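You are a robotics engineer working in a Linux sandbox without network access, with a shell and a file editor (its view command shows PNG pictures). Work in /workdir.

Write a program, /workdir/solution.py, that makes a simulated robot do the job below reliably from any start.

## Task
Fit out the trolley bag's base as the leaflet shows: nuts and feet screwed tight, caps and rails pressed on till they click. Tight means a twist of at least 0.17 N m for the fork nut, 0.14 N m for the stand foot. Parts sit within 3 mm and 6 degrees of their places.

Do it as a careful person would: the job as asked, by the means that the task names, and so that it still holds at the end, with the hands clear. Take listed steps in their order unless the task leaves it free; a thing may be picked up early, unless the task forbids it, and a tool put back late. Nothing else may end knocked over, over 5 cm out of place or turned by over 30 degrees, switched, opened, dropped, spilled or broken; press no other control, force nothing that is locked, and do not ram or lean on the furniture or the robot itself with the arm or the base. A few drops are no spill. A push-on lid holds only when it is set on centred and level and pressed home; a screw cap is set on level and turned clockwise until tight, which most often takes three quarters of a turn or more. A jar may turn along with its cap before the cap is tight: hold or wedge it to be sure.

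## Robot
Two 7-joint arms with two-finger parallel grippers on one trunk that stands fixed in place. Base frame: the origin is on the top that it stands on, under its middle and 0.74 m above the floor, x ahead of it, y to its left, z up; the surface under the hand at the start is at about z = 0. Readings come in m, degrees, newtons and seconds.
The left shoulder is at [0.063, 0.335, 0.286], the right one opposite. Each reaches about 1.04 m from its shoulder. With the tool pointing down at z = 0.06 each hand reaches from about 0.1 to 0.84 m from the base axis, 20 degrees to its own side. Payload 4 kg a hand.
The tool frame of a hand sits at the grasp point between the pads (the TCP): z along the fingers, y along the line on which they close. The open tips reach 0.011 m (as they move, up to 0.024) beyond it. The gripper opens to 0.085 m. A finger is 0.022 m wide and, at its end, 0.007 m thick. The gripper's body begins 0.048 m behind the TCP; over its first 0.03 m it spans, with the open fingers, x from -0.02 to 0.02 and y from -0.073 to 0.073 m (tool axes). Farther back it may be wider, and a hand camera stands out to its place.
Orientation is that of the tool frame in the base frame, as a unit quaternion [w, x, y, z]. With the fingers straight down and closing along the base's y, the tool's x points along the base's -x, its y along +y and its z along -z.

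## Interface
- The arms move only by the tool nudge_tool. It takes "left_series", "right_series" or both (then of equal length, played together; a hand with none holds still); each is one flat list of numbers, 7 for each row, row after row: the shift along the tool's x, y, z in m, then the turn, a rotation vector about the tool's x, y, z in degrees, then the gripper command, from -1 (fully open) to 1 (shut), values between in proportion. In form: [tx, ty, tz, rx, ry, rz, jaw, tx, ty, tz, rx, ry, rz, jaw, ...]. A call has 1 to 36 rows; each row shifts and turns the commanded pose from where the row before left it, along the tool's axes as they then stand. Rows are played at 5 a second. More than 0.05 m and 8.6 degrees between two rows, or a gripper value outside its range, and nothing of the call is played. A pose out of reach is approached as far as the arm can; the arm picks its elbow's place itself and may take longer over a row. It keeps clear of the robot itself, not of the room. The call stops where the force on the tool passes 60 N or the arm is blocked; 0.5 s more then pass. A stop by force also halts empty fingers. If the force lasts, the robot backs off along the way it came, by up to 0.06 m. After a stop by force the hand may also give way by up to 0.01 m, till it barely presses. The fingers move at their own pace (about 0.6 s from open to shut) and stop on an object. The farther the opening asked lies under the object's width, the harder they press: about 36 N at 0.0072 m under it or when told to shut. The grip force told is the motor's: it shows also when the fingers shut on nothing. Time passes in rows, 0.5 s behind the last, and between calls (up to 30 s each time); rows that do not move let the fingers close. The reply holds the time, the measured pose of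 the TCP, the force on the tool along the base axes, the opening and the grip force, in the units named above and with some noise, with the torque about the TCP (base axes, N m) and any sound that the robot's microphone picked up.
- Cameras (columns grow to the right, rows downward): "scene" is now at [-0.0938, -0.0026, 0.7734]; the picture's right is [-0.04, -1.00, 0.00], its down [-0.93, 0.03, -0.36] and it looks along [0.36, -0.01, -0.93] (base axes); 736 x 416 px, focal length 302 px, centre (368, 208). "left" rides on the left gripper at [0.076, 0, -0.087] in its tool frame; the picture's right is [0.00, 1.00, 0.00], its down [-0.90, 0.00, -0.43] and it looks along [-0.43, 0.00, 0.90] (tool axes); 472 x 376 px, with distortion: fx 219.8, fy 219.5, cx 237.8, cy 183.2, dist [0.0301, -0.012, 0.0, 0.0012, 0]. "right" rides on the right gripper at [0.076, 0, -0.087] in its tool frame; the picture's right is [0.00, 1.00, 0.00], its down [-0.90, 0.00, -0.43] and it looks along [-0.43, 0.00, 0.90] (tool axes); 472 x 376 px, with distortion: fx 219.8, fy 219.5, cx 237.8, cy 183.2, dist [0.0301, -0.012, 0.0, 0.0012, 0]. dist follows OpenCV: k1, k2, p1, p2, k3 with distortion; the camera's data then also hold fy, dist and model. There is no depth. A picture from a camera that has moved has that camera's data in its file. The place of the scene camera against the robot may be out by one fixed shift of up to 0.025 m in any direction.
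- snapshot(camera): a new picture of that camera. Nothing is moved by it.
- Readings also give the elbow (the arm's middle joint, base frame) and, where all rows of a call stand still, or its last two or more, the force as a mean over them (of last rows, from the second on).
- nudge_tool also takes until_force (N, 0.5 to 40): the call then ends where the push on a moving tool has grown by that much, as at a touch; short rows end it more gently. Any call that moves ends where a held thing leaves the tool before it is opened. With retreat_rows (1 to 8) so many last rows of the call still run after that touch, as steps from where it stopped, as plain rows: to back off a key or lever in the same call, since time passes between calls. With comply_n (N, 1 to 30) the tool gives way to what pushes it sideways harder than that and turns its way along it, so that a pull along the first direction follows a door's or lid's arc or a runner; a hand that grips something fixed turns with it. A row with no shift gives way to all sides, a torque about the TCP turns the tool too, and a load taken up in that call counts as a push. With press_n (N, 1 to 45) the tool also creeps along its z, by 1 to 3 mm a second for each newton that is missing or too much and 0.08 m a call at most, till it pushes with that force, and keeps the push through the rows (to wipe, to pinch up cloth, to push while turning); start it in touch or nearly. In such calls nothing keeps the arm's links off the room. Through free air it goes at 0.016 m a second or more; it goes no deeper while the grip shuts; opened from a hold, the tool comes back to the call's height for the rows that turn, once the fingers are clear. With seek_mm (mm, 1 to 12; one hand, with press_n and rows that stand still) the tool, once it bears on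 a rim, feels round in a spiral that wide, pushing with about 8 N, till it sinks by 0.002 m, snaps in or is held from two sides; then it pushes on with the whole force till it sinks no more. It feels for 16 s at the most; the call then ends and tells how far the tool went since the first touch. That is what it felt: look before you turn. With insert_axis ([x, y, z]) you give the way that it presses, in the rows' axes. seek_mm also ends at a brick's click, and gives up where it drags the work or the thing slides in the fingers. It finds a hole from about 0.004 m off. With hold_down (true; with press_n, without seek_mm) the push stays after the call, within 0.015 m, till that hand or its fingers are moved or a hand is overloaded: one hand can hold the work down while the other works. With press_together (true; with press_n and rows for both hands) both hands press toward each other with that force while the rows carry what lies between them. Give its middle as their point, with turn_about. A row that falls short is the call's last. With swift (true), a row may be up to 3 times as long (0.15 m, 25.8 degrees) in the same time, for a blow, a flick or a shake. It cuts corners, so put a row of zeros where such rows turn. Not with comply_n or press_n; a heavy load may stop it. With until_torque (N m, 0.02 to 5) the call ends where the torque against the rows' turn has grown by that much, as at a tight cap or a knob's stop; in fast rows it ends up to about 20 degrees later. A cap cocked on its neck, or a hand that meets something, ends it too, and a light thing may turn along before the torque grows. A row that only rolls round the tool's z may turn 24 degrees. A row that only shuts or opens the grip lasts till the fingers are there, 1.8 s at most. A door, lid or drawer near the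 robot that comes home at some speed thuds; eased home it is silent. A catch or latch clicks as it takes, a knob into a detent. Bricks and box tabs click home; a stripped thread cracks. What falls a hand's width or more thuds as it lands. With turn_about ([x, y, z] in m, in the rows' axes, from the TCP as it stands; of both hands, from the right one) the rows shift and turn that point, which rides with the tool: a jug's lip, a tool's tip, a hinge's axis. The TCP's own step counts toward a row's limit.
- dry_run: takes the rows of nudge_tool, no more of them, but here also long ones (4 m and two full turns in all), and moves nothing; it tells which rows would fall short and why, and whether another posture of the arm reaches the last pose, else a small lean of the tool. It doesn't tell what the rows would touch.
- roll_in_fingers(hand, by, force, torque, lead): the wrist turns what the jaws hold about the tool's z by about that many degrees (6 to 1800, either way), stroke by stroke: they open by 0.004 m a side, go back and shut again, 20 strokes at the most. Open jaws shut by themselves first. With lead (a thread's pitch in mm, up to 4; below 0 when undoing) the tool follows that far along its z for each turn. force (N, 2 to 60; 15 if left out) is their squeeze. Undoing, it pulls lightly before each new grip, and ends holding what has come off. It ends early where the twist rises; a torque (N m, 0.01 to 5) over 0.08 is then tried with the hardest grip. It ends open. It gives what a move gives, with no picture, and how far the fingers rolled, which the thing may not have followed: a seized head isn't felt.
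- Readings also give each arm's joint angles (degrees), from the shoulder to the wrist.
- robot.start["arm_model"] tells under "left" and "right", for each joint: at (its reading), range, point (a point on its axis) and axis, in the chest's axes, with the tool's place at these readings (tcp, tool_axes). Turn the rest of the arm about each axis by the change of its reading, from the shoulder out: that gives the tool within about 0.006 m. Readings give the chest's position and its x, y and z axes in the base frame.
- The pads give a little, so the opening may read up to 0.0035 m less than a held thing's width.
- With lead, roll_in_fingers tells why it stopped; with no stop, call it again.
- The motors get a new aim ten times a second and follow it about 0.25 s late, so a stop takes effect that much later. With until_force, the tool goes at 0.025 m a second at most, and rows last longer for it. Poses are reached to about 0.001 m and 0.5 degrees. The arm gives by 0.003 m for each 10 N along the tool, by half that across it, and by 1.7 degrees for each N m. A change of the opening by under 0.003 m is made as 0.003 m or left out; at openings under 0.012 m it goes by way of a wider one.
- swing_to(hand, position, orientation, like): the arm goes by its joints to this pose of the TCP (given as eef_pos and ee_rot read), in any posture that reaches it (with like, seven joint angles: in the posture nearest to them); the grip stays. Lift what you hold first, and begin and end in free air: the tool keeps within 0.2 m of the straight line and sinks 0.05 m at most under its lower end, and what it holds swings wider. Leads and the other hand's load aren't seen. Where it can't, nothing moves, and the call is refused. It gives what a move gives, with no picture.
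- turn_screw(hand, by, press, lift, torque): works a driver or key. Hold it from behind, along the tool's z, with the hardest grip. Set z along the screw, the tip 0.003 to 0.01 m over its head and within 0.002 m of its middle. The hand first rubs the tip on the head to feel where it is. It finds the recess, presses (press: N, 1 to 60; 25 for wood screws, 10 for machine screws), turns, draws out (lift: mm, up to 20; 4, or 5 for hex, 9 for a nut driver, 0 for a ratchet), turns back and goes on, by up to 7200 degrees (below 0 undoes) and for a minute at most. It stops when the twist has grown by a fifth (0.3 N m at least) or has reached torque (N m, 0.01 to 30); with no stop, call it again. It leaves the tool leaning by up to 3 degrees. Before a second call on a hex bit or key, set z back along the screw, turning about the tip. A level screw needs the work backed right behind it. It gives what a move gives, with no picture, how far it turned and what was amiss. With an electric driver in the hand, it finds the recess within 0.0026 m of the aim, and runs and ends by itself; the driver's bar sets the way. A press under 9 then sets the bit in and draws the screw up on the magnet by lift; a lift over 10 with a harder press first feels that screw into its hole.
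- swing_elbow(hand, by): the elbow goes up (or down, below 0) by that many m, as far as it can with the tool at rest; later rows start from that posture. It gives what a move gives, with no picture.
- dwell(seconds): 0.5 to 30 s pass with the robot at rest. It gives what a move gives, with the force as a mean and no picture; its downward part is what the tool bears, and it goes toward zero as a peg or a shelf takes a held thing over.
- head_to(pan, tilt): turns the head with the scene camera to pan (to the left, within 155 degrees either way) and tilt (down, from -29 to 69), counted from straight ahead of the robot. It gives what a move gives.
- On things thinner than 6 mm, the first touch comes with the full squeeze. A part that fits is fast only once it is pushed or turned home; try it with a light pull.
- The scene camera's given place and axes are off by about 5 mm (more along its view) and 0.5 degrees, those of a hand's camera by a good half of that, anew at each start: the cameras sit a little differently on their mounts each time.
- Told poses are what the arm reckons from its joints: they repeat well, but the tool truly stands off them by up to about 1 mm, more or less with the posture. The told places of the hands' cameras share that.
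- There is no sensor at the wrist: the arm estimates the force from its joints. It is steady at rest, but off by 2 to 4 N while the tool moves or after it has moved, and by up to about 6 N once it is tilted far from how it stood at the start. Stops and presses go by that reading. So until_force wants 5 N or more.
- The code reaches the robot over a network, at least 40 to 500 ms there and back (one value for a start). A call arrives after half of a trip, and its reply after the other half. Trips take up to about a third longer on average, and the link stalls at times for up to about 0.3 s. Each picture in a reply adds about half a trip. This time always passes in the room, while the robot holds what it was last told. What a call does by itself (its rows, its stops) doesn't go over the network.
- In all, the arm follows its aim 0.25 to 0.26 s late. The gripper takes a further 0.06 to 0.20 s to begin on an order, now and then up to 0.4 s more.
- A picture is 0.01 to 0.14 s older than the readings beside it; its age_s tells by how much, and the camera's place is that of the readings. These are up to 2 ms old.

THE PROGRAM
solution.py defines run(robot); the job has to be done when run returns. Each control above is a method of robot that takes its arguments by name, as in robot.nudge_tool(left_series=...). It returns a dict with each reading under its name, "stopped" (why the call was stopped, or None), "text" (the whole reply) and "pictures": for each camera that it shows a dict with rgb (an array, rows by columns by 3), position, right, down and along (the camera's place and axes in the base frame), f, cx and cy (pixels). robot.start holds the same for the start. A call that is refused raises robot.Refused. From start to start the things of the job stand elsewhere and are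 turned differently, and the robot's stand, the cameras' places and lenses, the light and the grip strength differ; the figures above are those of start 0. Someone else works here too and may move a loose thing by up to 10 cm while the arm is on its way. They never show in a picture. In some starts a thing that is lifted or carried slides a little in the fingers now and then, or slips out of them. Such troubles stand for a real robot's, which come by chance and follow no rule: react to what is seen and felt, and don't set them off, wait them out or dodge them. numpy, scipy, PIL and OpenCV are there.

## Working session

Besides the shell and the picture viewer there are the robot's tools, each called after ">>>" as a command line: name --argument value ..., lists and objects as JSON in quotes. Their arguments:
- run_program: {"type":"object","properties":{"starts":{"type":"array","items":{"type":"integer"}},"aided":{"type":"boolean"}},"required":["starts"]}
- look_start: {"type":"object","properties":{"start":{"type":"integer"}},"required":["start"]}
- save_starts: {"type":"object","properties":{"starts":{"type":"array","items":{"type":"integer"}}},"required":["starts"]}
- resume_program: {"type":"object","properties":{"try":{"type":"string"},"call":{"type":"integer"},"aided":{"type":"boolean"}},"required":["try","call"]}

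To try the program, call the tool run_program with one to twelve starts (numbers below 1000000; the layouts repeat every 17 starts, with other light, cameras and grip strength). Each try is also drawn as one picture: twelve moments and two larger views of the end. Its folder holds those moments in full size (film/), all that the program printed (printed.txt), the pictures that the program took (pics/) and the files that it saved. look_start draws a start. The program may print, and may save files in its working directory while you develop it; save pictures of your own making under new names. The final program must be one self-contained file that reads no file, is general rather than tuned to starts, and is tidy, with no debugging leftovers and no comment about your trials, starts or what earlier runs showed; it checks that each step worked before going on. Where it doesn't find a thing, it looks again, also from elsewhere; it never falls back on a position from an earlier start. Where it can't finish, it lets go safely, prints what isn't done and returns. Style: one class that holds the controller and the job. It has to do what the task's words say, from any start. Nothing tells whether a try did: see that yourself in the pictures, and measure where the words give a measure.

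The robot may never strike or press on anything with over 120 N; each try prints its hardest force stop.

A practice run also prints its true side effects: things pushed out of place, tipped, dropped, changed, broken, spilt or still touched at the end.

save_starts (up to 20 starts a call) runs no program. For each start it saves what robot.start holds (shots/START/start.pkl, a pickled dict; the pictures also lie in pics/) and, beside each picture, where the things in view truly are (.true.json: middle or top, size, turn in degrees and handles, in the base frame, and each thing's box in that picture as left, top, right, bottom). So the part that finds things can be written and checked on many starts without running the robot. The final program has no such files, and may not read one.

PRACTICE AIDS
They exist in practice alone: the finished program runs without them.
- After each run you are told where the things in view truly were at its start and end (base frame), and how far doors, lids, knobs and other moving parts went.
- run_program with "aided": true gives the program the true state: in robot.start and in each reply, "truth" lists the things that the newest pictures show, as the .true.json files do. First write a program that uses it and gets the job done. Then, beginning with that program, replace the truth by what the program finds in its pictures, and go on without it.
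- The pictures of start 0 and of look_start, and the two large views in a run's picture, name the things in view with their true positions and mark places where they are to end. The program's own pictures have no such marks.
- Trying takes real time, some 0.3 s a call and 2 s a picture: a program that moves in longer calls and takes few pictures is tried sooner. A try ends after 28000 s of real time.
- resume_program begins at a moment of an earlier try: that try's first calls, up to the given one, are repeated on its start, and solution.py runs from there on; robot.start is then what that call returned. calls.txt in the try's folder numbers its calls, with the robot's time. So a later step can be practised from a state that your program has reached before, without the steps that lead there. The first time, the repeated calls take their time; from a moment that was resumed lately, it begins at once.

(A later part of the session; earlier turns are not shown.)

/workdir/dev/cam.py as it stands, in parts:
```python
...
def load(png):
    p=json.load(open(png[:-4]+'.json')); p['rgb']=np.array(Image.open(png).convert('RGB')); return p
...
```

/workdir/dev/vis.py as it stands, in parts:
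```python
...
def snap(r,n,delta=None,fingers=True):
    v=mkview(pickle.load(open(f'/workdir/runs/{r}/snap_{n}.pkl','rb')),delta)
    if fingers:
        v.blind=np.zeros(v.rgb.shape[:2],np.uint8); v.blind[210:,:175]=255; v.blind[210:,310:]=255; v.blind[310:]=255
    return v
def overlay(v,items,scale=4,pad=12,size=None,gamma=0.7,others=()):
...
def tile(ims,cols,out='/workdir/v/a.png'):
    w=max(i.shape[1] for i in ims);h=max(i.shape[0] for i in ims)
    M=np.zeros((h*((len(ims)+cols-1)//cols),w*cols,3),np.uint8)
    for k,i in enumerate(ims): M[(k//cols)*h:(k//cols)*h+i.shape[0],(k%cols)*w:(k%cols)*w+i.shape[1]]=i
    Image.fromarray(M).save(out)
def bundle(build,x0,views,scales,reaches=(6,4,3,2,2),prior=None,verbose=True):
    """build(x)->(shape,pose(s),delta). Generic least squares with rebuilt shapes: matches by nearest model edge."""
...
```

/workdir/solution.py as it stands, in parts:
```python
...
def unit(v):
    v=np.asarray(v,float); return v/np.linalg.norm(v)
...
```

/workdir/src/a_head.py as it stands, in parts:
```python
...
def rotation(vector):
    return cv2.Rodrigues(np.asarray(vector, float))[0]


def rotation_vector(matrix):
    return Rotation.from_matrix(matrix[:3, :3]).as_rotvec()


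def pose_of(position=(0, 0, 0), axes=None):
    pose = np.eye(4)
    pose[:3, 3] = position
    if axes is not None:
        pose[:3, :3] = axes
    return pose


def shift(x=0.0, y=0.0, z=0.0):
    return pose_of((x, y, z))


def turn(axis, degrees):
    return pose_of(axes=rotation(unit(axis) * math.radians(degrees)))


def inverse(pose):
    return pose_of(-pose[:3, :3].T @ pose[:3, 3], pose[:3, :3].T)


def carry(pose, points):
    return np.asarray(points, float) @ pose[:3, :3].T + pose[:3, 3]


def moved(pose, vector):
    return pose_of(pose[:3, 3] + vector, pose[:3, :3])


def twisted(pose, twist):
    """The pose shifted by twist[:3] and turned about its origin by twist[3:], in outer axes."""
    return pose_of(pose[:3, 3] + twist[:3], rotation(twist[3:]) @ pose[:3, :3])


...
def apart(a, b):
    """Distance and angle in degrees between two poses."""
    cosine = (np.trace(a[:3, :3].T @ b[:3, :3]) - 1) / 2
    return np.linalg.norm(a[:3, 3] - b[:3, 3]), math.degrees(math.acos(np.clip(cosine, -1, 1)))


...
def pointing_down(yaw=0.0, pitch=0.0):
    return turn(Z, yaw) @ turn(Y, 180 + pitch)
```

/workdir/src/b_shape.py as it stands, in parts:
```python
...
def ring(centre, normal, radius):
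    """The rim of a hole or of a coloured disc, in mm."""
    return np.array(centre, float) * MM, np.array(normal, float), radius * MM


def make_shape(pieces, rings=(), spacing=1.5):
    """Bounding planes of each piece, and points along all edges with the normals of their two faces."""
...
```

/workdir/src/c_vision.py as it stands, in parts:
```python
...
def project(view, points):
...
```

View /workdir/v/a.png

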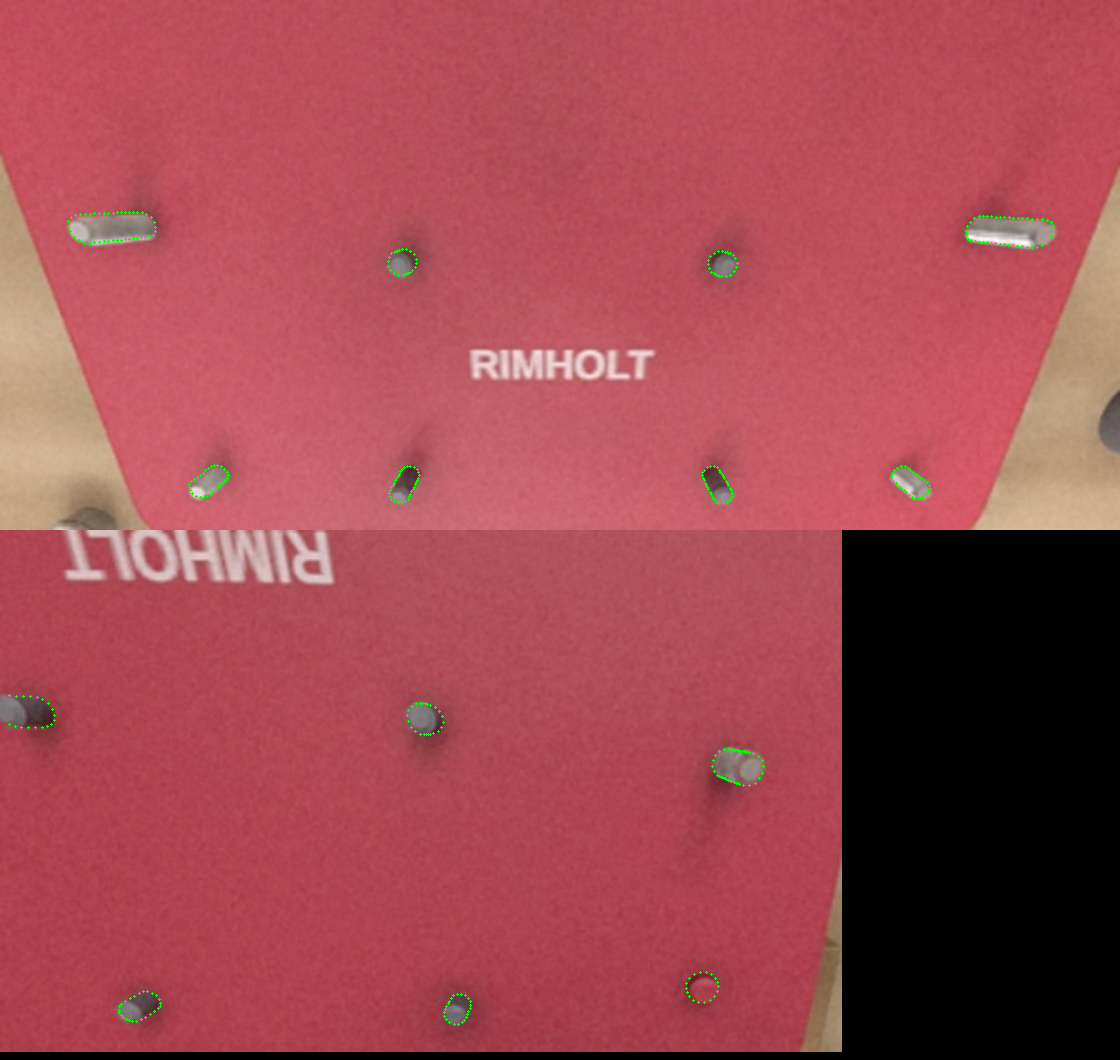

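```bash
cd /workdir; cat >> dev/vis.py <<'E'
D0L=np.r_[np.array([-2.348,2.17,6.916])*MM,np.radians([-0.275,0.384,-0.317])]
import functools
def measure(make,dims,pose0,views,dof='xyr',reaches=(6,4,3,2,2,1.5),freecam=False,show=None,size=520,cols=3):
    names=list(dims); mk=functools.lru_cache(4)(lambda d:make(**dict(zip(names,d))))
    def build(x):
        return mk(tuple(x[12:])),twisted(pose0,np.r_[x[:3]*MM,np.radians(x[3:6])]),(np.r_[x[6:9]*MM,np.radians(x[9:12])] if freecam else None)
    sc=[3,3,3 if 'z' in dof else .7]+([2,2] if 't' in dof else [.02,.02])+[2]+[4,4,4,.4,.4,.4]+[1.5]*len(names)
    x,sd=bundle(build,np.r_[np.zeros(12),list(dims.values())],views,sc,reaches=reaches)
    print(x[:12]); print({n:round(float(a),2) for n,a in zip(names,x[12:])})
    sh,po,_=build(x)
    tile([overlay(v,[(sh,po)],size=size) for v in (show or views)],cols)
    return x,sh,po
E
cat > dev/m3.py <<'E'
exec(open('/workdir/dev/vis.py').read())
views=[snap('004_start0',f'fork{n}',D0L) for n in range(5)]+[snap('003_start0','p6',D0L)]
def fork(L,W,t,c0,c1,ci,co,H,h1,r1,h2,r2,ax,az,ar,a0,a1,b0,b1,rh):
    P=[box(-L,L,-W,W,0,t),box(c0,c1,ci,co,t,H),box(c0,c1,-co,-ci,t,H),box(a0,a1,-ci,ci,t,rh),box(b0,b1,-ci,ci,t,rh)]
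    R=[ring((h1,0,t),Z,r1),ring((h2,0,t),Z,r2)]+[ring((ax,y,az),Y*s,ar) for y,s in ((co,1),(ci,-1),(-co,-1),(-ci,1))]
    return make_shape(P,R)
x,sh,po=measure(fork,dict(L=47,W=19,t=5,c0=5,c1=41,ci=11.5,co=19,H=48,h1=-33,r1=3.4,h2=23,r2=4.4,ax=23,az=33,ar=4.4,a0=5,a1=9,b0=37,b1=41,rh=10),shift(0.461,0.282,0.0085)@turn(Z,190),views)
E
time python3 dev/m3.py
```

```text
rms 0.161 inl 0.8817708244589346 n 3543
[-0.36   0.077 -0.299  0.002 -0.05   0.325  0.     0.     0.     0.     0.     0.   ]
{'L': 46.82, 'W': 18.88, 't': 5.12, 'c0': 6.14, 'c1': 39.68, 'ci': 11.6, 'co': 18.88, 'H': 46.83, 'h1': -32.82, 'r1': 3.6, 'h2': 23.03, 'r2': 4.63, 'ax': 22.66, 'az': 35.17, 'ar': 4.41, 'a0': 6.39, 'a1': 9.09, 'b0': 37.12, 'b1': 40.04, 'rh': 9.34}
real	0m3.842s
user	0m4.517s
sys	0m0.091s
```

View /workdir/v/a.png

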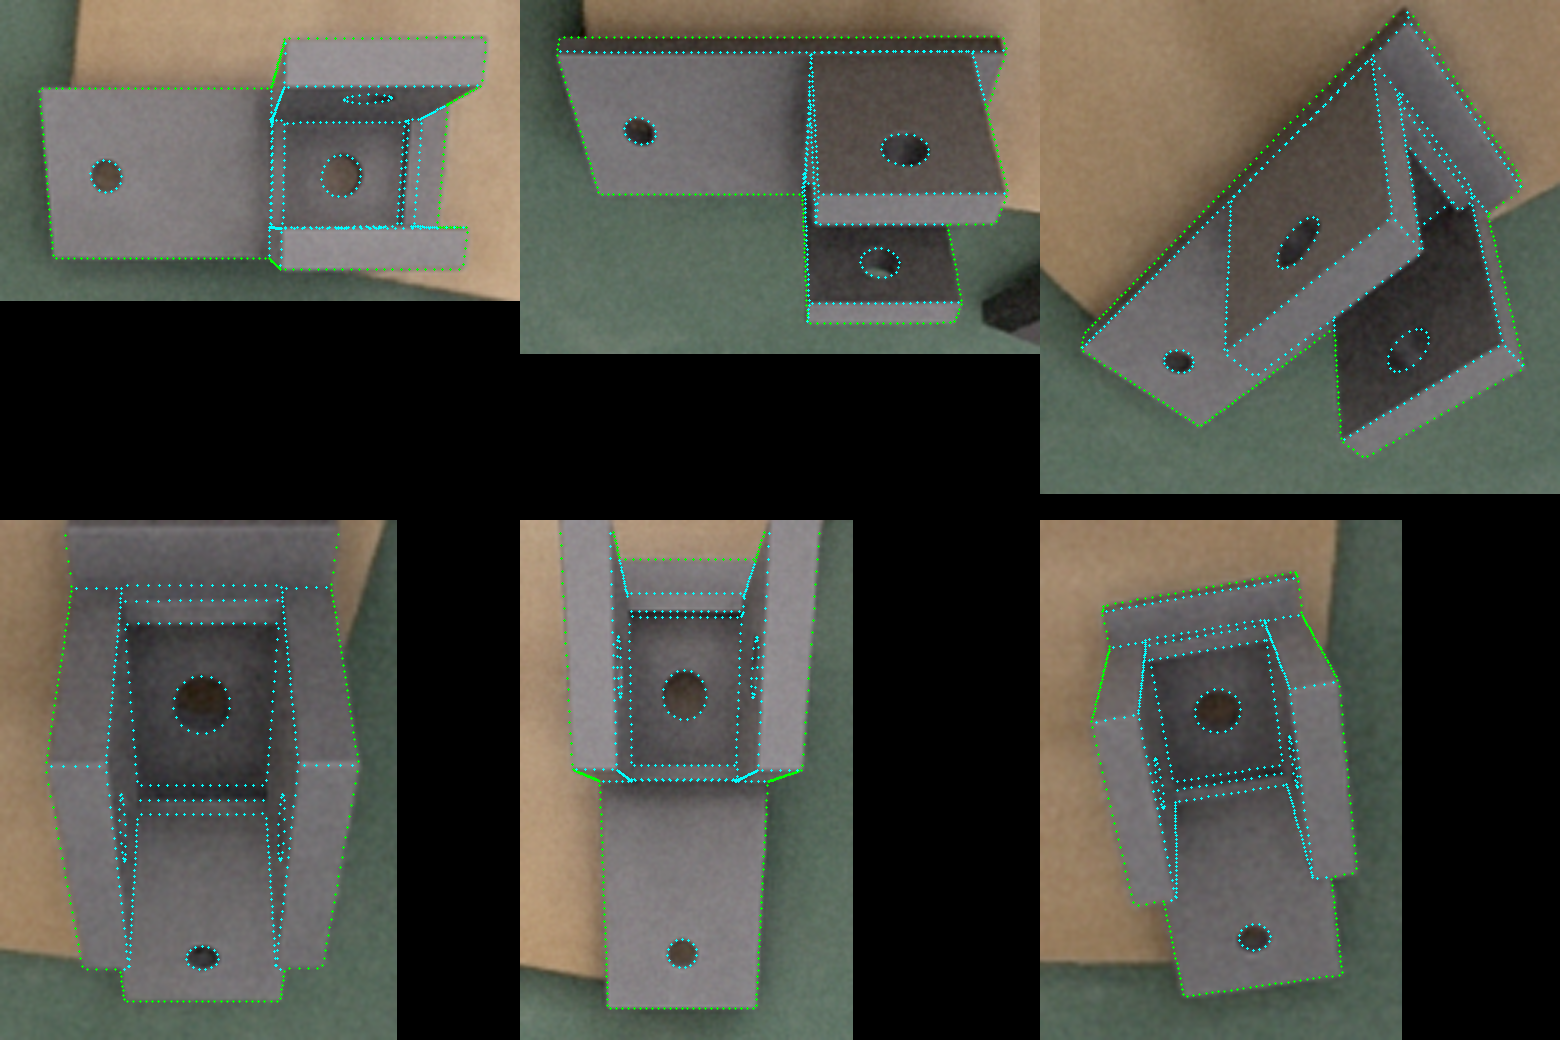

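```bash
cd /workdir; cat > dev/k1.py <<'E'
exec(open('/workdir/dev/vis.py').read())
for s in (0,13):
  st=pickle.load(open(f'shots/{s}/start.pkl','rb'))
  for h in HANDS:
    m=st['arm_model'][h]; T=np.eye(4); print(h,m['at'])
    for k in range(7):
        a=np.array(m['axis'][k]);p=np.array(m['point'][k])
        print('  ',(T[:3,:3]@a).round(3),(carry(T,p)*1000).round(1))
        T=T@pose_of(p)@turn(a,-m['at'][k])@pose_of(-p)
    print((T@pose_of(m['tcp'],np.array(m['tool_axes']).T)).round(4)[:3].tolist())
for s in range(17):
  st=pickle.load(open(f'shots/{s}/start.pkl','rb')); print(st['left_joint angles'],st['right_joint angles'],st['arm_model']['left']['point'][0],st['arm_model']['right']['point'][0])
E
python3 dev/k1.py
```

```text
left [28.46, 41.58, -15.16, 50.87, 10.01, 88.57, 139.86]
   [ 0.  0. -1.] [  60.   330.  -128.3]
   [0. 1. 0.] [ 60.  335.4   0. ]
   [0. 0. 1.] [ 60.  341.8 210.4]
   [ 0.  1. -0.] [ 60.  335.4 420.8]
   [0. 0. 1.] [ 60.1 329.  629.2]
   [ 0.  1. -0.] [ 60.1 328.9 735.1]
   [0. 0. 1.] [ 60.1 328.7 902.5]
[[-1.0, -0.0002, 0.0001, 0.0601], [0.0002, -1.0, 0.0001, 0.3286], [0.0001, 0.0001, 1.0, 1.0446]]
right [53.19, 22.59, 93.38, 97.97, -22.7, 83.99, -137.02]
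   [0. 0. 1.] [  60.  -330.  -128.3]
   [-0.  1.  0.] [  60.  -335.4    0. ]
   [-0.  0. -1.] [  60.  -341.7  210.4]
   [-0.  1.  0.] [  60.  -335.3  420.8]
   [ 0.  0. -1.] [  60.1 -329.   629.3]
   [ 0.  1. -0.] [  60.1 -328.8  735.2]
   [ 0.  0. -1.] [  60.2 -328.6  902.6]
[[-1.0, -0.0, -0.0, 0.0601], [0.0, -1.0, -0.0, -0.3286], [-0.0, -0.0, 1.0, 1.0447]]
left [33.57, 25.6, -4.61, 63.05, 1.94, 91.44, 142.22]
   [ 0.  0. -1.] [  60.   330.  -128.3]
   [0. 1. 0.] [ 60.  335.4   0. ]
   [-0.  0.  1.] [ 60.  341.7 210.4]
   [0. 1. 0.] [ 60.  335.4 420.8]
   [-0. -0.  1.] [ 60.  329.  629.2]
   [-0.  1.  0.] [ 59.9 328.8 735.2]
   [-0. -0.  1.] [ 59.9 328.7 902.7]
[[-1.0, 0.0, -0.0001, 0.0599], [-0.0, -1.0, -0.0, 0.3287], [-0.0001, -0.0, 1.0, 1.0447]]
right [-78.16, 23.28, -16.64, 80.21, 6.64, 77.41, -118.67]
   [0. 0. 1.] [  60.  -330.  -128.3]
   [0. 1. 0.] [  60.  -335.4    0. ]
   [ 0. -0. -1.] [  60.  -341.7  210.4]
   [-0.  1. -0.] [  60.  -335.4  420.8]
   [ 0. -0. -1.] [  60.  -329.   629.2]
   [-0.  1.  0.] [  60.  -328.9  735.2]
   [ 0.  0. -1.] [  60.  -328.7  902.6]
[[-1.0, 0.0001, -0.0001, 0.0601], [-0.0001, -1.0, -0.0, -0.3286], [-0.0001, -0.0, 1.0, 1.0447]]
[28.5, 41.6, -15.2, 50.9, 10.0, 88.6, 139.9] [53.2, 22.6, 93.4, 98.0, -22.7, 84.0, -137.0] [0.06, 0.33, -0.1283] [0.06, -0.33, -0.1283]
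[27.4, 40.1, -14.2, 52.4, 9.1, 88.4, 141.3] [40.6, 28.9, 81.1, 100.4, -29.3, 76.6, -133.2] [0.06, 0.33, -0.1283] [0.06, -0.33, -0.1283]
[39.7, 36.2, -11.8, 45.8, 7.0, 98.5, 131.8] [48.9, 21.8, 91.0, 95.5, -21.9, 85.2, -135.8] [0.06, 0.33, -0.1283] [0.06, -0.33, -0.1283]
[-2.4, 7.5, 27.7, 90.0, -3.5, 83.4, -149.7] [50.2, 21.7, 4.2, 71.9, -1.6, 86.5, 133.7] [0.06, 0.33, -0.1283] [0.06, -0.33, -0.1283]
[121.5, -45.7, 68.1, 92.4, 43.2, 103.7, 131.0] [46.4, 18.5, 2.1, 73.9, -0.7, 87.6, 135.6] [0.06, 0.33, -0.1283] [0.06, -0.33, -0.1283]
[4.4, 21.5, -32.6, 90.5, 12.2, 71.2, 140.8] [119.1, -30.5, 72.9, 99.4, 29.0, 90.4, 131.5] [0.06, 0.33, -0.1283] [0.06, -0.33, -0.1283]
[8.4, 23.4, -30.4, 88.3, 12.2, 71.6, 139.4] [-23.8, 29.4, -59.9, 81.6, 25.3, 83.3, 144.3] [0.06, 0.33, -0.1283] [0.06, -0.33, -0.1283]
[1.9, 25.0, -40.6, 87.7, 16.8, 73.5, 135.7] [46.0, 24.3, 68.7, 95.7, -23.3, 76.1, -153.2] [0.06, 0.33, -0.1283] [0.06, -0.33, -0.1283]
[-39.1, 24.6, -82.9, 90.9, 24.7, 86.2, 135.1] [-22.8, 24.4, -31.9, 91.6, 13.7, 68.0, 168.1] [0.06, 0.33, -0.1283] [0.06, -0.33, -0.1283]
[12.2, 22.3, -25.0, 87.0, 9.7, 72.9, 141.6] [-34.2, 31.9, -66.7, 82.1, 29.2, 84.7, 148.0] [0.06, 0.33, -0.1283] [0.06, -0.33, -0.1283]
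[17.4, 36.4, -25.2, 58.2, 14.6, 88.1, 141.4] [-44.0, 34.2, -84.0, 87.4, 34.0, 88.7, 140.3] [0.06, 0.33, -0.1283] [0.06, -0.33, -0.1283]
[-1.1, 15.3, -32.6, 86.2, 8.3, 80.8, 148.1] [-18.6, 33.6, -56.7, 85.7, 28.4, 76.1, 139.5] [0.06, 0.33, -0.1283] [0.06, -0.33, -0.1283]
[-16.8, 29.8, -51.0, 84.3, 23.5, 76.9, 144.4] [1.4, 20.8, -36.5, 86.8, 12.5, 76.3, 141.1] [0.06, 0.33, -0.1283] [0.06, -0.33, -0.1283]
[33.6, 25.6, -4.6, 63.0, 1.9, 91.4, 142.2] [-78.2, 23.3, -16.6, 80.2, 6.6, 77.4, -118.7] [0.06, 0.33, -0.1283] [0.06, -0.33, -0.1283]
[-21.5, 26.7, 24.5, 74.1, -10.9, 81.4, -134.8] [46.4, 23.5, -0.7, 85.9, 0.3, 70.7, 132.8] [0.06, 0.33, -0.1283] [0.06, -0.33, -0.1283]
[0.9, 17.2, -30.6, 92.9, 9.1, 72.4, 146.9] [1.1, 20.7, -36.9, 86.4, 12.6, 77.1, 141.1] [0.06, 0.33, -0.1283] [0.06, -0.33, -0.1283]
[-1.7, 22.4, -44.0, 82.3, 15.7, 81.5, 137.4] [-36.5, 19.6, -74.7, 87.9, 18.9, 86.8, 141.6] [0.06, 0.33, -0.1283] [0.06, -0.33, -0.1283]
```

```bash
cd /workdir; cat > src/d_arm.py <<'E'
# ---------------------------------------------------------------- the arms

def make_arm(model, chest):
    """The arm's joint axes with all joints at zero, in the base frame."""
    undo, axes, points = pose_of(chest), [], []
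    for at, point, axis in zip(model["at"], np.array(model["point"]), np.array(model["axis"])):
        axes.append(undo[:3, :3] @ unit(axis))
        points.append(carry(undo, point))
        undo = undo @ pose_of(point) @ turn(axis, -at) @ pose_of(-point)
    axes, points = np.array(axes), np.array(points)
    tool = undo @ pose_of(model["tcp"], np.array(model["tool_axes"]).T)
    return Bag(axes=axes, points=points, tool=tool, signs=np.sign(axes.sum(1)), limits=np.array(model["range"]),
               shoulder=np.r_[points[0, :2], points[1, 2]], upper=points[3, 2] - points[1, 2],
               fore=points[5, 2] - points[3, 2], wrist=tool[2, 3] - points[5, 2])


def forward(arm, joints):
    """The tool's pose, and the shoulder, elbow and wrist, at these joint angles."""
    pose, places = np.eye(4), []
    for angle, point, axis in zip(np.radians(joints), arm.points, arm.axes):
        places.append(pose[:3, :3] @ point + pose[:3, 3])
        spin = rotation(axis * angle)
        pose = pose @ pose_of(point - spin @ point, spin)
    return pose @ arm.tool, np.array(places)[1::2]


def postures(arm, tool, swivels):
    """Joint angles and elbow places that reach the pose, with the elbow swung from straight up by each angle."""
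    line = tool[:3, 3] - arm.wrist * tool[:3, 2] - arm.shoulder
    span = np.linalg.norm(line)
    if not 0.2 < span < arm.upper + arm.fore - 0.01:
        return np.zeros((0, 7)), np.zeros((0, 3))
    along = (span ** 2 + arm.upper ** 2 - arm.fore ** 2) / (2 * span)
    side = unit(np.cross(line, Z) + 1e-9)
    swivels = np.radians(swivels)[:, None]
    upper = line / span * along + math.sqrt(arm.upper ** 2 - along ** 2) * (
        np.cos(swivels) * np.cross(side, line / span) + np.sin(swivels) * side)
    found = []
    for lean in (1, -1):
        q1 = np.arctan2(lean * upper[:, 1], lean * upper[:, 0])
        q2 = lean * np.arccos(upper[:, 2] / arm.upper)
        frame = Rotation.from_euler("ZY", np.c_[q1, q2])
        fore = frame.inv().apply(line - upper)
        q3, q4 = np.arctan2(fore[:, 1], fore[:, 0]), np.arccos(fore[:, 2] / arm.fore)
        rest = (frame * Rotation.from_euler("ZY", np.c_[q3, q4])).inv().as_matrix() @ tool[:3, :3] @ arm.tool[:3, :3].T
        for bend in (1, -1):
            found.append(np.c_[q1, q2, q3, q4, np.arctan2(bend * rest[:, 1, 2], bend * rest[:, 0, 2]),
                               bend * np.arccos(rest[:, 2, 2].clip(-1, 1)),
                               np.arctan2(bend * rest[:, 2, 1], -bend * rest[:, 2, 0])])
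    return np.degrees(np.vstack(found)) * arm.signs, np.tile(arm.shoulder + upper, (4, 1))


E
cat > dev/lab.py <<'E'
import pickle
def quat_of(T):
    x,y,z,w=Rotation.from_matrix(T[:3,:3]).as_quat(); return [float(w),float(x),float(y),float(z)]
CAMT=pose_of([0.076,0,-0.087],np.array([[0,1,0],[-0.9028,0,-0.4301],[-0.4301,0,0.9028]]).T)
np.set_printoptions(precision=4,suppress=True,linewidth=170)
class Lab:
    def __init__(s,robot,arms=None):
        s.r=robot; s.last=robot.start; s.jaw={'left':-1,'right':-1}
        st=pickle.load(open('/workdir/shots/0/start.pkl','rb')) if 'arm_model' not in robot.start else robot.start
        s.arm={h:make_arm(st['arm_model'][h],st['chest position']) for h in HANDS}
    def pose(s,h):
        q=s.last[h+'_ee_rot']; return pose_of(s.last[h+'_eef_pos'],Rotation.from_quat([q[1],q[2],q[3],q[0]]).as_matrix())
    def rows(s,T0,T,jaw,step=0.04,ang=8.0):
        rv=rotation_vector(inverse(T0)@T); d=T[:3,3]-T0[:3,3]
        n=max(1,int(math.ceil(max(np.linalg.norm(d)/step,np.degrees(np.linalg.norm(rv))/ang))))
        return [list((T0[:3,:3]@rotation(rv*k/n)).T@d/n)+list(np.degrees(rv)/n)+[jaw] for k in range(n)]
    def play(s,h,rows,**k):
        for i in range(0,len(rows),36):
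            s.last=s.r.nudge_tool(**{h+'_series':[float(x) for r in rows[i:i+36] for x in r]},**k)
            if s.last['stopped']: break
        return s.last
    def say(s,h,tag,T=None,text=False):
        L=s.last; P=s.pose(h)
        e='' if T is None else f"err {((P[:3,3]-T[:3,3])*1e3).round(1)} {apart(P,T)[1]:.1f}"
        print(tag,h[0],f"t{L['time_s']}",(P[:3,3]*1e3).round(1),e,'F',L[h+'_force'],'w',L[h+'_gripper_width'],L[h+'_gripper_force'],L['stopped'] or '')
        if text:
            extra=[l for l in L['text'].split('\n') if not l.startswith(('left_','right_','time_s','chest','head pan','truth'))]
            print('    ',extra,L[h+'_wrist_torque'])
    def go(s,h,T,step=0.04,tag='go',**k):
        s.play(h,s.rows(s.pose(h),T,s.jaw[h],step),**k); s.say(h,tag,T,text=bool(k)); return s.last
    def grip(s,h,w):
        s.jaw[h]=float(np.clip(1-2*w/0.085,-1,1)); s.play(h,[[0]*6+[s.jaw[h]]]); s.say(h,'grip')
    def best(s,h,T):
        a=s.arm[h]; sw=np.arange(-60,61,10.); Q,E=postures(a,T,sw)
        if not len(Q): return None
        m=np.minimum(Q-a.limits[:,0],a.limits[:,1]-Q).min(1)
        cost=np.tile(np.abs(sw),4)/30+(Q[:,1]<0)*2+(Q[:,5]<0)*1+np.maximum(0,20-m)/4
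        k=cost.argmin(); return Q[k] if m[k]>1 else None
    def swing(s,h,T):
        q=s.best(h,T)
        if q is None: print('no posture',T[:3,3]); return False
        try: s.last=s.r.swing_to(hand=h,position=T[:3,3].tolist(),orientation=quat_of(T),like=q.tolist())
        except s.r.Refused as e: print('refused',e); return False
        s.say(h,'swing',T); s.dq=np.array(s.last[h+'_joint angles'])-q
        if np.abs(s.dq).max()>8: print('   dq',s.dq.round(0),q.round(0))
        return True
    def snap(s,c,name):
        r=s.r.snapshot(camera=c); p=r['pictures'][c]; s.last=r
        p['readings']={k:v for k,v in r.items() if k not in('pictures','text')}
        pickle.dump(p,open(f'snap_{name}.pkl','wb')); return p
    def view(s,target,dist,yaw,pitch,v=110):
        T=pointing_down(yaw,pitch); d=(T@CAMT)[:3,:3]@unit([0,(v-183)/220,1])
        return moved(T,np.array(target)-d*dist-T[:3,:3]@CAMT[:3,3])
    def truth(s,name):
        print('   truth',[(t['centre'],t['yaw'],t['tilt']) for t in s.last.get('truth',[]) if t['name']==name])
E
cat > mk.sh <<'E'
#!/bin/sh
cat src/[a-e]_*.py dev/lab.py dev/$1.py > solution.py
E
cat > dev/e3.py <<'E'
def run(robot):
    d=Lab(robot)
    c=np.array([0.29,-0.08,0.04])
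    d.swing('left',shift(0.35,0.3,0.25)@pointing_down(90))
    for k,(y,pi,dist) in enumerate([(-10,0,0.22),(-90,15,0.2),(-170,-20,0.22),(-260,0,0.2)]):
        d.swing('right',d.view(c,dist,y,pi)); d.snap('right',f'cal{k}')
    for nm,T,vs in [('foot',[0.235,-0.288,0.035],[(180,0,0.16),(170,-25,0.17),(90,-30,0.17)])]:
        for k,(y,pi,dist) in enumerate(vs):
            V=d.view(T,dist,y,pi); V[2,3]=max(V[2,3],0.11)
            if d.swing('right',V): d.snap('right',f'{nm}{k}')
    d.swing('right',shift(0.35,-0.3,0.25)@pointing_down(-90))
    for nm,T,vs in [('pin',[0.32,0.208,0.027],[(0,0,0.13),(90,0,0.12),(-60,-20,0.14)]),('ac',[0.267,0.23,0.026],[(0,15,0.11),(-80,-25,0.14)]),('hc',[0.187,0.1,0.016],[(-45,-30,0.13),(30,0,0.12)]),('nut',[0.061,0.093,0.008],[(-80,-30,0.13),(-45,0,0.12)]),('rail',[0.392,0.21,0.018],[(-11,10,0.13),(-101,-30,0.14),(-11,-30,0.14),(79,0,0.13)]),('wh',[0.455,0.085,0.037],[(0,15,0.13),(-90,-35,0.15),(90,-25,0.15)])]:
        for k,(y,pi,dist) in enumerate(vs):
            V=d.view(T,dist,y,pi); V[2,3]=max(V[2,3],0.085)
            if d.swing('left',moved(V,Z*0.07)):
                d.go('left',V); d.snap('left',f'{nm}{k}'); d.go('left',moved(V,Z*0.07))
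    d.swing('left',shift(0.36,0.05,0.15)@pointing_down(0))
    d.swing('right',d.view([0.34,0.05,0.22],0.26,90,-64.5,v=130)); d.snap('right','hand0')
    d.swing('left',shift(0.34,0.05,0.15)@pointing_down(-90+180)); d.snap('right','hand1')
    d.grip('left',0.03); d.snap('right','hand2'); d.snap('left','own30')
    d.grip('left',0.0); d.snap('right','hand3'); d.snap('left','own0')
E
./mk.sh e3
```

```text
(no output)
```

>>> run_program --starts '[0]' --aided true

```text
start 0: the program crashed; ended at 52 s after 15 calls; force stops 0; side effects: none; picture: runs/005_start0/film.png
truly, at the start (base frame, m): grab handle middle [0.442, -0.302, 0.026], turned 163.0 degrees; wheel fork middle [0.461, 0.282, 0.033], turned 100.0 degrees; trolley wheel middle [0.455, 0.085, 0.037], turned -29.0 degrees; axle pin middle [0.32, 0.208, 0.027], turned -180.0 degrees; wheel fork middle [0.341, -0.495, 0.024], turned -87.0 degrees; trolley wheel middle [0.455, -0.245, 0.037], turned -29.0 degrees; axle pin middle [0.321, -0.367, 0.027], turned 0.0 degrees; fork nut middle [0.061, 0.093, 0.008], turned 124.0 degrees; axle cap middle [0.267, 0.23, 0.026], turned 180.0 degrees; skid rail middle [0.392, 0.21, 0.018], turned 79.0 degrees; stand foot middle [0.06, 0.215, 0.031], turned -76.0 degrees; handle cap middle [0.187, 0.1, 0.016], turned 127.0 degrees; axle cap middle [0.267, -0.39, 0.026], turned 0.0 degrees; skid rail middle [0.349, 0.311, 0.016], turned -23.0 degrees; stand foot middle [0.235, -0.288, 0.04], turned -95.0 degrees; handle cap middle [0.227, -0.356, 0.016], turned -14.0 degrees
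truly, at the end (base frame, m): grab handle middle [0.442, -0.302, 0.026], turned 163.0 degrees; wheel fork middle [0.461, 0.282, 0.033], turned 100.0 degrees; trolley wheel middle [0.455, 0.085, 0.037], turned -29.0 degrees; axle pin middle [0.32, 0.208, 0.027], turned -180.0 degrees; wheel fork middle [0.341, -0.495, 0.024], turned -87.0 degrees; trolley wheel middle [0.455, -0.245, 0.037], turned -29.0 degrees; axle pin middle [0.321, -0.367, 0.027], turned 0.0 degrees; fork nut middle [0.061, 0.093, 0.008], turned 124.0 degrees; axle cap middle [0.267, 0.23, 0.026], turned 180.0 degrees; skid rail middle [0.392, 0.21, 0.018], turned 79.0 degrees; stand foot middle [0.06, 0.215, 0.031], turned -76.0 degrees; handle cap middle [0.187, 0.1, 0.016], turned 127.0 degrees; axle cap middle [0.267, -0.39, 0.026], turned 0.0 degrees; skid rail middle [0.349, 0.311, 0.016], turned -23.0 degrees; stand foot middle [0.235, -0.288, 0.04], turned -95.0 degrees; handle cap middle [0.227, -0.356, 0.016], turned -14.0 degrees
swing l t3.6 [349.8 300.  250.4] err [-0.2  0.   0.4] 0.3 F [0.3, 0.6, 1.5] w 0.0851 0.0 
swing r t17.8 [338.2 -89.  171.5] err [ 0.2 -0.5  0.2] 0.4 F [-0.1, 0.2, 1.9] w 0.0851 0.1 
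swing r t20.7 [ 290.3 -158.5  135. ] err [ 0.3 -0.2  0.6] 0.2 F [0.6, 1.0, 2.3] w 0.0851 0.1 
swing r t27.6 [289.3 -80.4 179.9] err [ 0.2 -0.2 -0.2] 0.2 F [0.2, -0.8, 1.8] w 0.0851 0.0 
swing r t34.2 [281.6 -29.5 151.5] err [0.5 0.1 0. ] 0.2 F [-0.1, -0.8, 1.5] w 0.0851 0.0 
no posture [ 0.1788 -0.288   0.11  ]
swing r t41.4 [ 219.7 -285.4  132.1] err [-0.3 -0.1 -0.2] 0.3 F [0.3, -0.1, 2.3] w 0.0851 0.2 
no posture [ 0.235  -0.2813  0.1332]
swing r t47.2 [ 350.5 -299.8  250.3] err [0.5 0.2 0.3] 0.2 F [-0.8, 0.1, 2.3] w 0.0851 0.0 
swing l t51.0 [379.3 207.8 154.6] err [-0.6 -0.2 -0.4] 0.2 F [-0.2, 0.8, 0.5] w 0.0851 0.1 
go l t52.1 [380.7 207.8  85. ] err [ 0.8 -0.2  0. ] 0.1 F [-0.9, 0.3, 0.8] w 0.0851 0.0 
Traceback (most recent call last):
  File "solution.py", line 376, in run
    d.go('left',V); d.snap('left',f'{nm}{k}'); d.go('left',moved(V,Z*0.07))
                                               ~~~~^^^^^^^^^^^^^^^^^^^^^^^^
  File "solution.py", line 335, in go
    s.play(h,s.rows(s.pose(h),T,s.jaw[h],step),**k); s.say(h,tag,T,text=bool(k)); return s.last
                    ~~~~~~^^^
  File "solution.py", line 317, in pose
    q=s.last[h+'_ee_rot']; return pose_of(s.last[h+'_eef_pos'],Rotation.from_quat([q[1],q[2],q[3],q[0]]).as_matrix())
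      ~~~~~~^^^^^^^^^^^^^
KeyError: 'left_ee_rot'
```

```bash
cd /workdir; python3 - <<'E'
s=open('dev/lab.py').read()
s=s.replace("p=r['pictures'][c]; s.last=r","p=r['pictures'][c]; s.last={**s.last,**r}").replace("for k,v in r.items() if k not in","for k,v in s.last.items() if k not in")
open('dev/lab.py','w').write(s)
s=open('dev/e3.py').read()
s=s.replace("[(180,0,0.16),(170,-25,0.17),(90,-30,0.17)]","[(0,0,0.16),(170,-25,0.17),(-60,-10,0.15)]")
open('dev/e3.py','w').write(s)
E
./mk.sh e3
```

```text
(no output)
```

>>> run_program --starts '[0]'

```text
start 0: the program ran to its end; ended at 230 s after 81 calls; force stops 0; side effects: none; picture: runs/006_start0/film.png
truly, at the start (base frame, m): grab handle middle [0.442, -0.302, 0.026], turned 163.0 degrees; wheel fork middle [0.461, 0.282, 0.033], turned 100.0 degrees; trolley wheel middle [0.455, 0.085, 0.037], turned -29.0 degrees; axle pin middle [0.32, 0.208, 0.027], turned -180.0 degrees; wheel fork middle [0.341, -0.495, 0.024], turned -87.0 degrees; trolley wheel middle [0.455, -0.245, 0.037], turned -29.0 degrees; axle pin middle [0.321, -0.367, 0.027], turned 0.0 degrees; fork nut middle [0.061, 0.093, 0.008], turned 124.0 degrees; axle cap middle [0.267, 0.23, 0.026], turned 180.0 degrees; skid rail middle [0.392, 0.21, 0.018], turned 79.0 degrees; stand foot middle [0.06, 0.215, 0.031], turned -76.0 degrees; handle cap middle [0.187, 0.1, 0.016], turned 127.0 degrees; axle cap middle [0.267, -0.39, 0.026], turned 0.0 degrees; skid rail middle [0.349, 0.311, 0.016], turned -23.0 degrees; stand foot middle [0.235, -0.288, 0.04], turned -95.0 degrees; handle cap middle [0.227, -0.356, 0.016], turned -14.0 degrees
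truly, at the end (base frame, m): grab handle middle [0.442, -0.302, 0.026], turned 163.0 degrees; wheel fork middle [0.461, 0.282, 0.033], turned 100.0 degrees; trolley wheel middle [0.455, 0.085, 0.037], turned -29.0 degrees; axle pin middle [0.32, 0.208, 0.027], turned -180.0 degrees; wheel fork middle [0.341, -0.495, 0.024], turned -87.0 degrees; trolley wheel middle [0.455, -0.245, 0.037], turned -29.0 degrees; axle pin middle [0.321, -0.367, 0.027], turned 0.0 degrees; fork nut middle [0.061, 0.093, 0.008], turned 124.0 degrees; axle cap middle [0.267, 0.23, 0.026], turned 180.0 degrees; skid rail middle [0.392, 0.21, 0.018], turned 79.0 degrees; stand foot middle [0.06, 0.215, 0.031], turned -76.0 degrees; handle cap middle [0.187, 0.1, 0.016], turned 127.0 degrees; axle cap middle [0.267, -0.39, 0.026], turned 0.0 degrees; skid rail middle [0.349, 0.311, 0.016], turned -23.0 degrees; stand foot middle [0.235, -0.288, 0.04], turned -95.0 degrees; handle cap middle [0.227, -0.356, 0.016], turned -14.0 degrees
 t137.9 [103.9  50.3  85.6] err [-0.3  0.5  0.6] 0.3 F [0.8, -0.1, 0.7] w 0.0851 0.0 
go l t139.2 [104.7  49.3 155.3] err [ 0.5 -0.5  0.3] 0.2 F [-0.4, 0.3, 0.4] w 0.0851 0.0 
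swing l t143.6 [457.6 197.8 154.7] err [ 0.5  0.4 -0.3] 0.1 F [-0.7, 0.2, -0.6] w 0.0851 0.1 
go l t144.7 [455.9 197.1  85.1] err [-1.2 -0.3  0.1] 0.2 F [0.4, 0.2, 1.2] w 0.0851 0.1 
go l t145.9 [457.5 197.5 155.3] err [0.4 0.1 0.3] 0.4 F [0.5, 0.6, 1.1] w 0.0851 0.1 
swing l t157.1 [387.2 186.  162. ] err [-0.1  0.4 -0.3] 0.3 F [0.8, -1.2, -0.2] w 0.0851 0.0 
go l t158.2 [387.  185.7  92. ] err [-0.3  0.1 -0.3] 0.3 F [-0.5, 0.0, 0.7] w 0.0851 0.0 
go l t159.4 [387.3 185.  163.6] err [ 0.  -0.6  1.3] 0.5 F [0.4, 0.6, -0.2] w 0.0851 0.1 
swing l t167.2 [416.3 205.3 162.2] err [-0.1  0.  -0.1] 0.1 F [-2.4, 1.4, -1.1] w 0.0851 0.1 
go l t169.9 [416.7 204.7  92.4] err [ 0.3 -0.6  0.1] 0.1 F [-2.6, 0.1, -0.8] w 0.0851 0.0 
go l t172.1 [416.2 205.7 162.1] err [-0.2  0.4 -0.2] 0.4 F [-1.3, 0.2, -0.4] w 0.0851 0.0 
swing l t177.2 [403.8 268.7 155.2] err [ 0.4 -0.1  0.2] 0.3 F [0.6, 1.5, -0.1] w 0.0851 0.0 
go l t178.2 [402.3 269.5  84.2] err [-1.1  0.7 -0.8] 0.2 F [0.3, 0.9, 0.2] w 0.0851 0.0 
go l t179.4 [404.  268.6 155.6] err [ 0.6 -0.2  0.6] 0.5 F [-1.6, 1.1, 0.3] w 0.0851 0.0 
swing l t183.3 [523.3  84.5 155.3] err [-0.4 -0.5  0.3] 0.3 F [0.0, -0.4, -0.6] w 0.0851 0.0 
go l t184.4 [524.4  84.8  84.8] err [ 0.7 -0.2 -0.2] 0.5 F [0.1, 2.1, 1.1] w 0.0851 0.0 
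go l t185.8 [523.2  86.  155.5] err [-0.5  1.   0.5] 0.3 F [0.0, 0.5, 0.1] w 0.0851 0.0 
swing l t197.5 [455.2  73.5 190.7] err [0.2 0.1 0.1] 0.2 F [-0.5, -1.0, -0.1] w 0.0851 0.1 
go l t198.5 [454.9  73.7 119.6] err [-0.1  0.3 -1. ] 0.1 F [-0.3, -0.6, 0.4] w 0.0851 0.0 
go l t199.8 [454.7  73.  191.9] err [-0.3 -0.4  1.3] 0.2 F [-0.8, -0.5, -0.3] w 0.0851 0.0 
swing l t206.0 [455.2 110.9 187. ] err [ 0.2  0.  -0.3] 0.1 F [-0.8, 1.1, 2.3] w 0.0851 0.0 
go l t207.1 [455.2 111.1 117.3] err [ 0.2  0.2 -0. ] 0.2 F [-0.4, 0.8, 0.0] w 0.0851 0.2 
go l t208.3 [454.2 110.8 187.7] err [-0.8 -0.1  0.4] 0.7 F [-0.7, 0.8, 0.3] w 0.0851 0.0 
swing l t213.9 [360.1  49.5 150.3] err [ 0.1 -0.5  0.3] 0.2 F [-0.4, 0.5, 0.7] w 0.0851 0.0 
swing r t220.9 [339.8 -91.6 311.6] err [-0.2 -0.1 -0.6] 0.2 F [0.3, 2.2, -2.2] w 0.0851 0.0 
swing l t226.4 [340.   50.  149.8] err [ 0.   0.  -0.2] 0.3 F [-0.5, 0.3, 1.7] w 0.0851 0.1 
grip l t228.3 [340.   50.  149.8]  F [-0.6, 0.4, 1.6] w 0.0301 0.0 
grip l t230.0 [340.   50.1 149.7]  F [-0.6, 0.4, 1.7] w 0.0 28.8
```

```bash
cd /workdir; ls runs/006_start0/*.pkl | xargs -n1 basename | tr '\n' ' '; cat > dev/m4.py <<'E'
exec(open('/workdir/dev/vis.py').read())
r='006_start0'
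def crop(n,c,half,delta=D0L,size=360):
    v=snap(r,n,delta); p=project(v,c)[0]; d=np.linalg.norm(v.pose[:3,3]-c); h=half/d*220
    M=np.array([[2*h/size,0,p[0]-h],[0,2*h/size,p[1]-h]])
    return cv2.warpAffine((255*(v.rgb/255.)**0.6).astype(np.uint8),M,(size,size),flags=cv2.INTER_CUBIC|cv2.WARP_INVERSE_MAP)
ims=[]
for nm,c,half in [('pin',[0.32,0.208,0.027],0.042),('ac',[0.267,0.23,0.026],0.022),('hc',[0.187,0.1,0.016],0.018),('nut',[0.061,0.093,0.008],0.02),('rail',[0.392,0.21,0.018],0.055),('wh',[0.455,0.085,0.037],0.042),('foot',[0.235,-0.288,0.04],0.045)]:
    for k in range(4):
        if os.path.exists(f'runs/{r}/snap_{nm}{k}.pkl'): ims.append(crop(f'{nm}{k}',np.array(c),half,None if nm=='foot' else D0L))
tile(ims,5)
E
python3 dev/m4.py
```

```text
snap_ac0.pkl snap_ac1.pkl snap_cal0.pkl snap_cal1.pkl snap_cal2.pkl snap_cal3.pkl snap_foot0.pkl snap_foot1.pkl snap_hand0.pkl snap_hand1.pkl snap_hand2.pkl snap_hand3.pkl snap_hc1.pkl snap_nut1.pkl snap_own0.pkl snap_own30.pkl snap_pin0.pkl snap_pin1.pkl snap_pin2.pkl snap_rail0.pkl snap_rail1.pkl snap_rail2.pkl snap_rail3.pkl snap_wh0.pkl snap_wh1.pkl snap_wh2.pkl 
```

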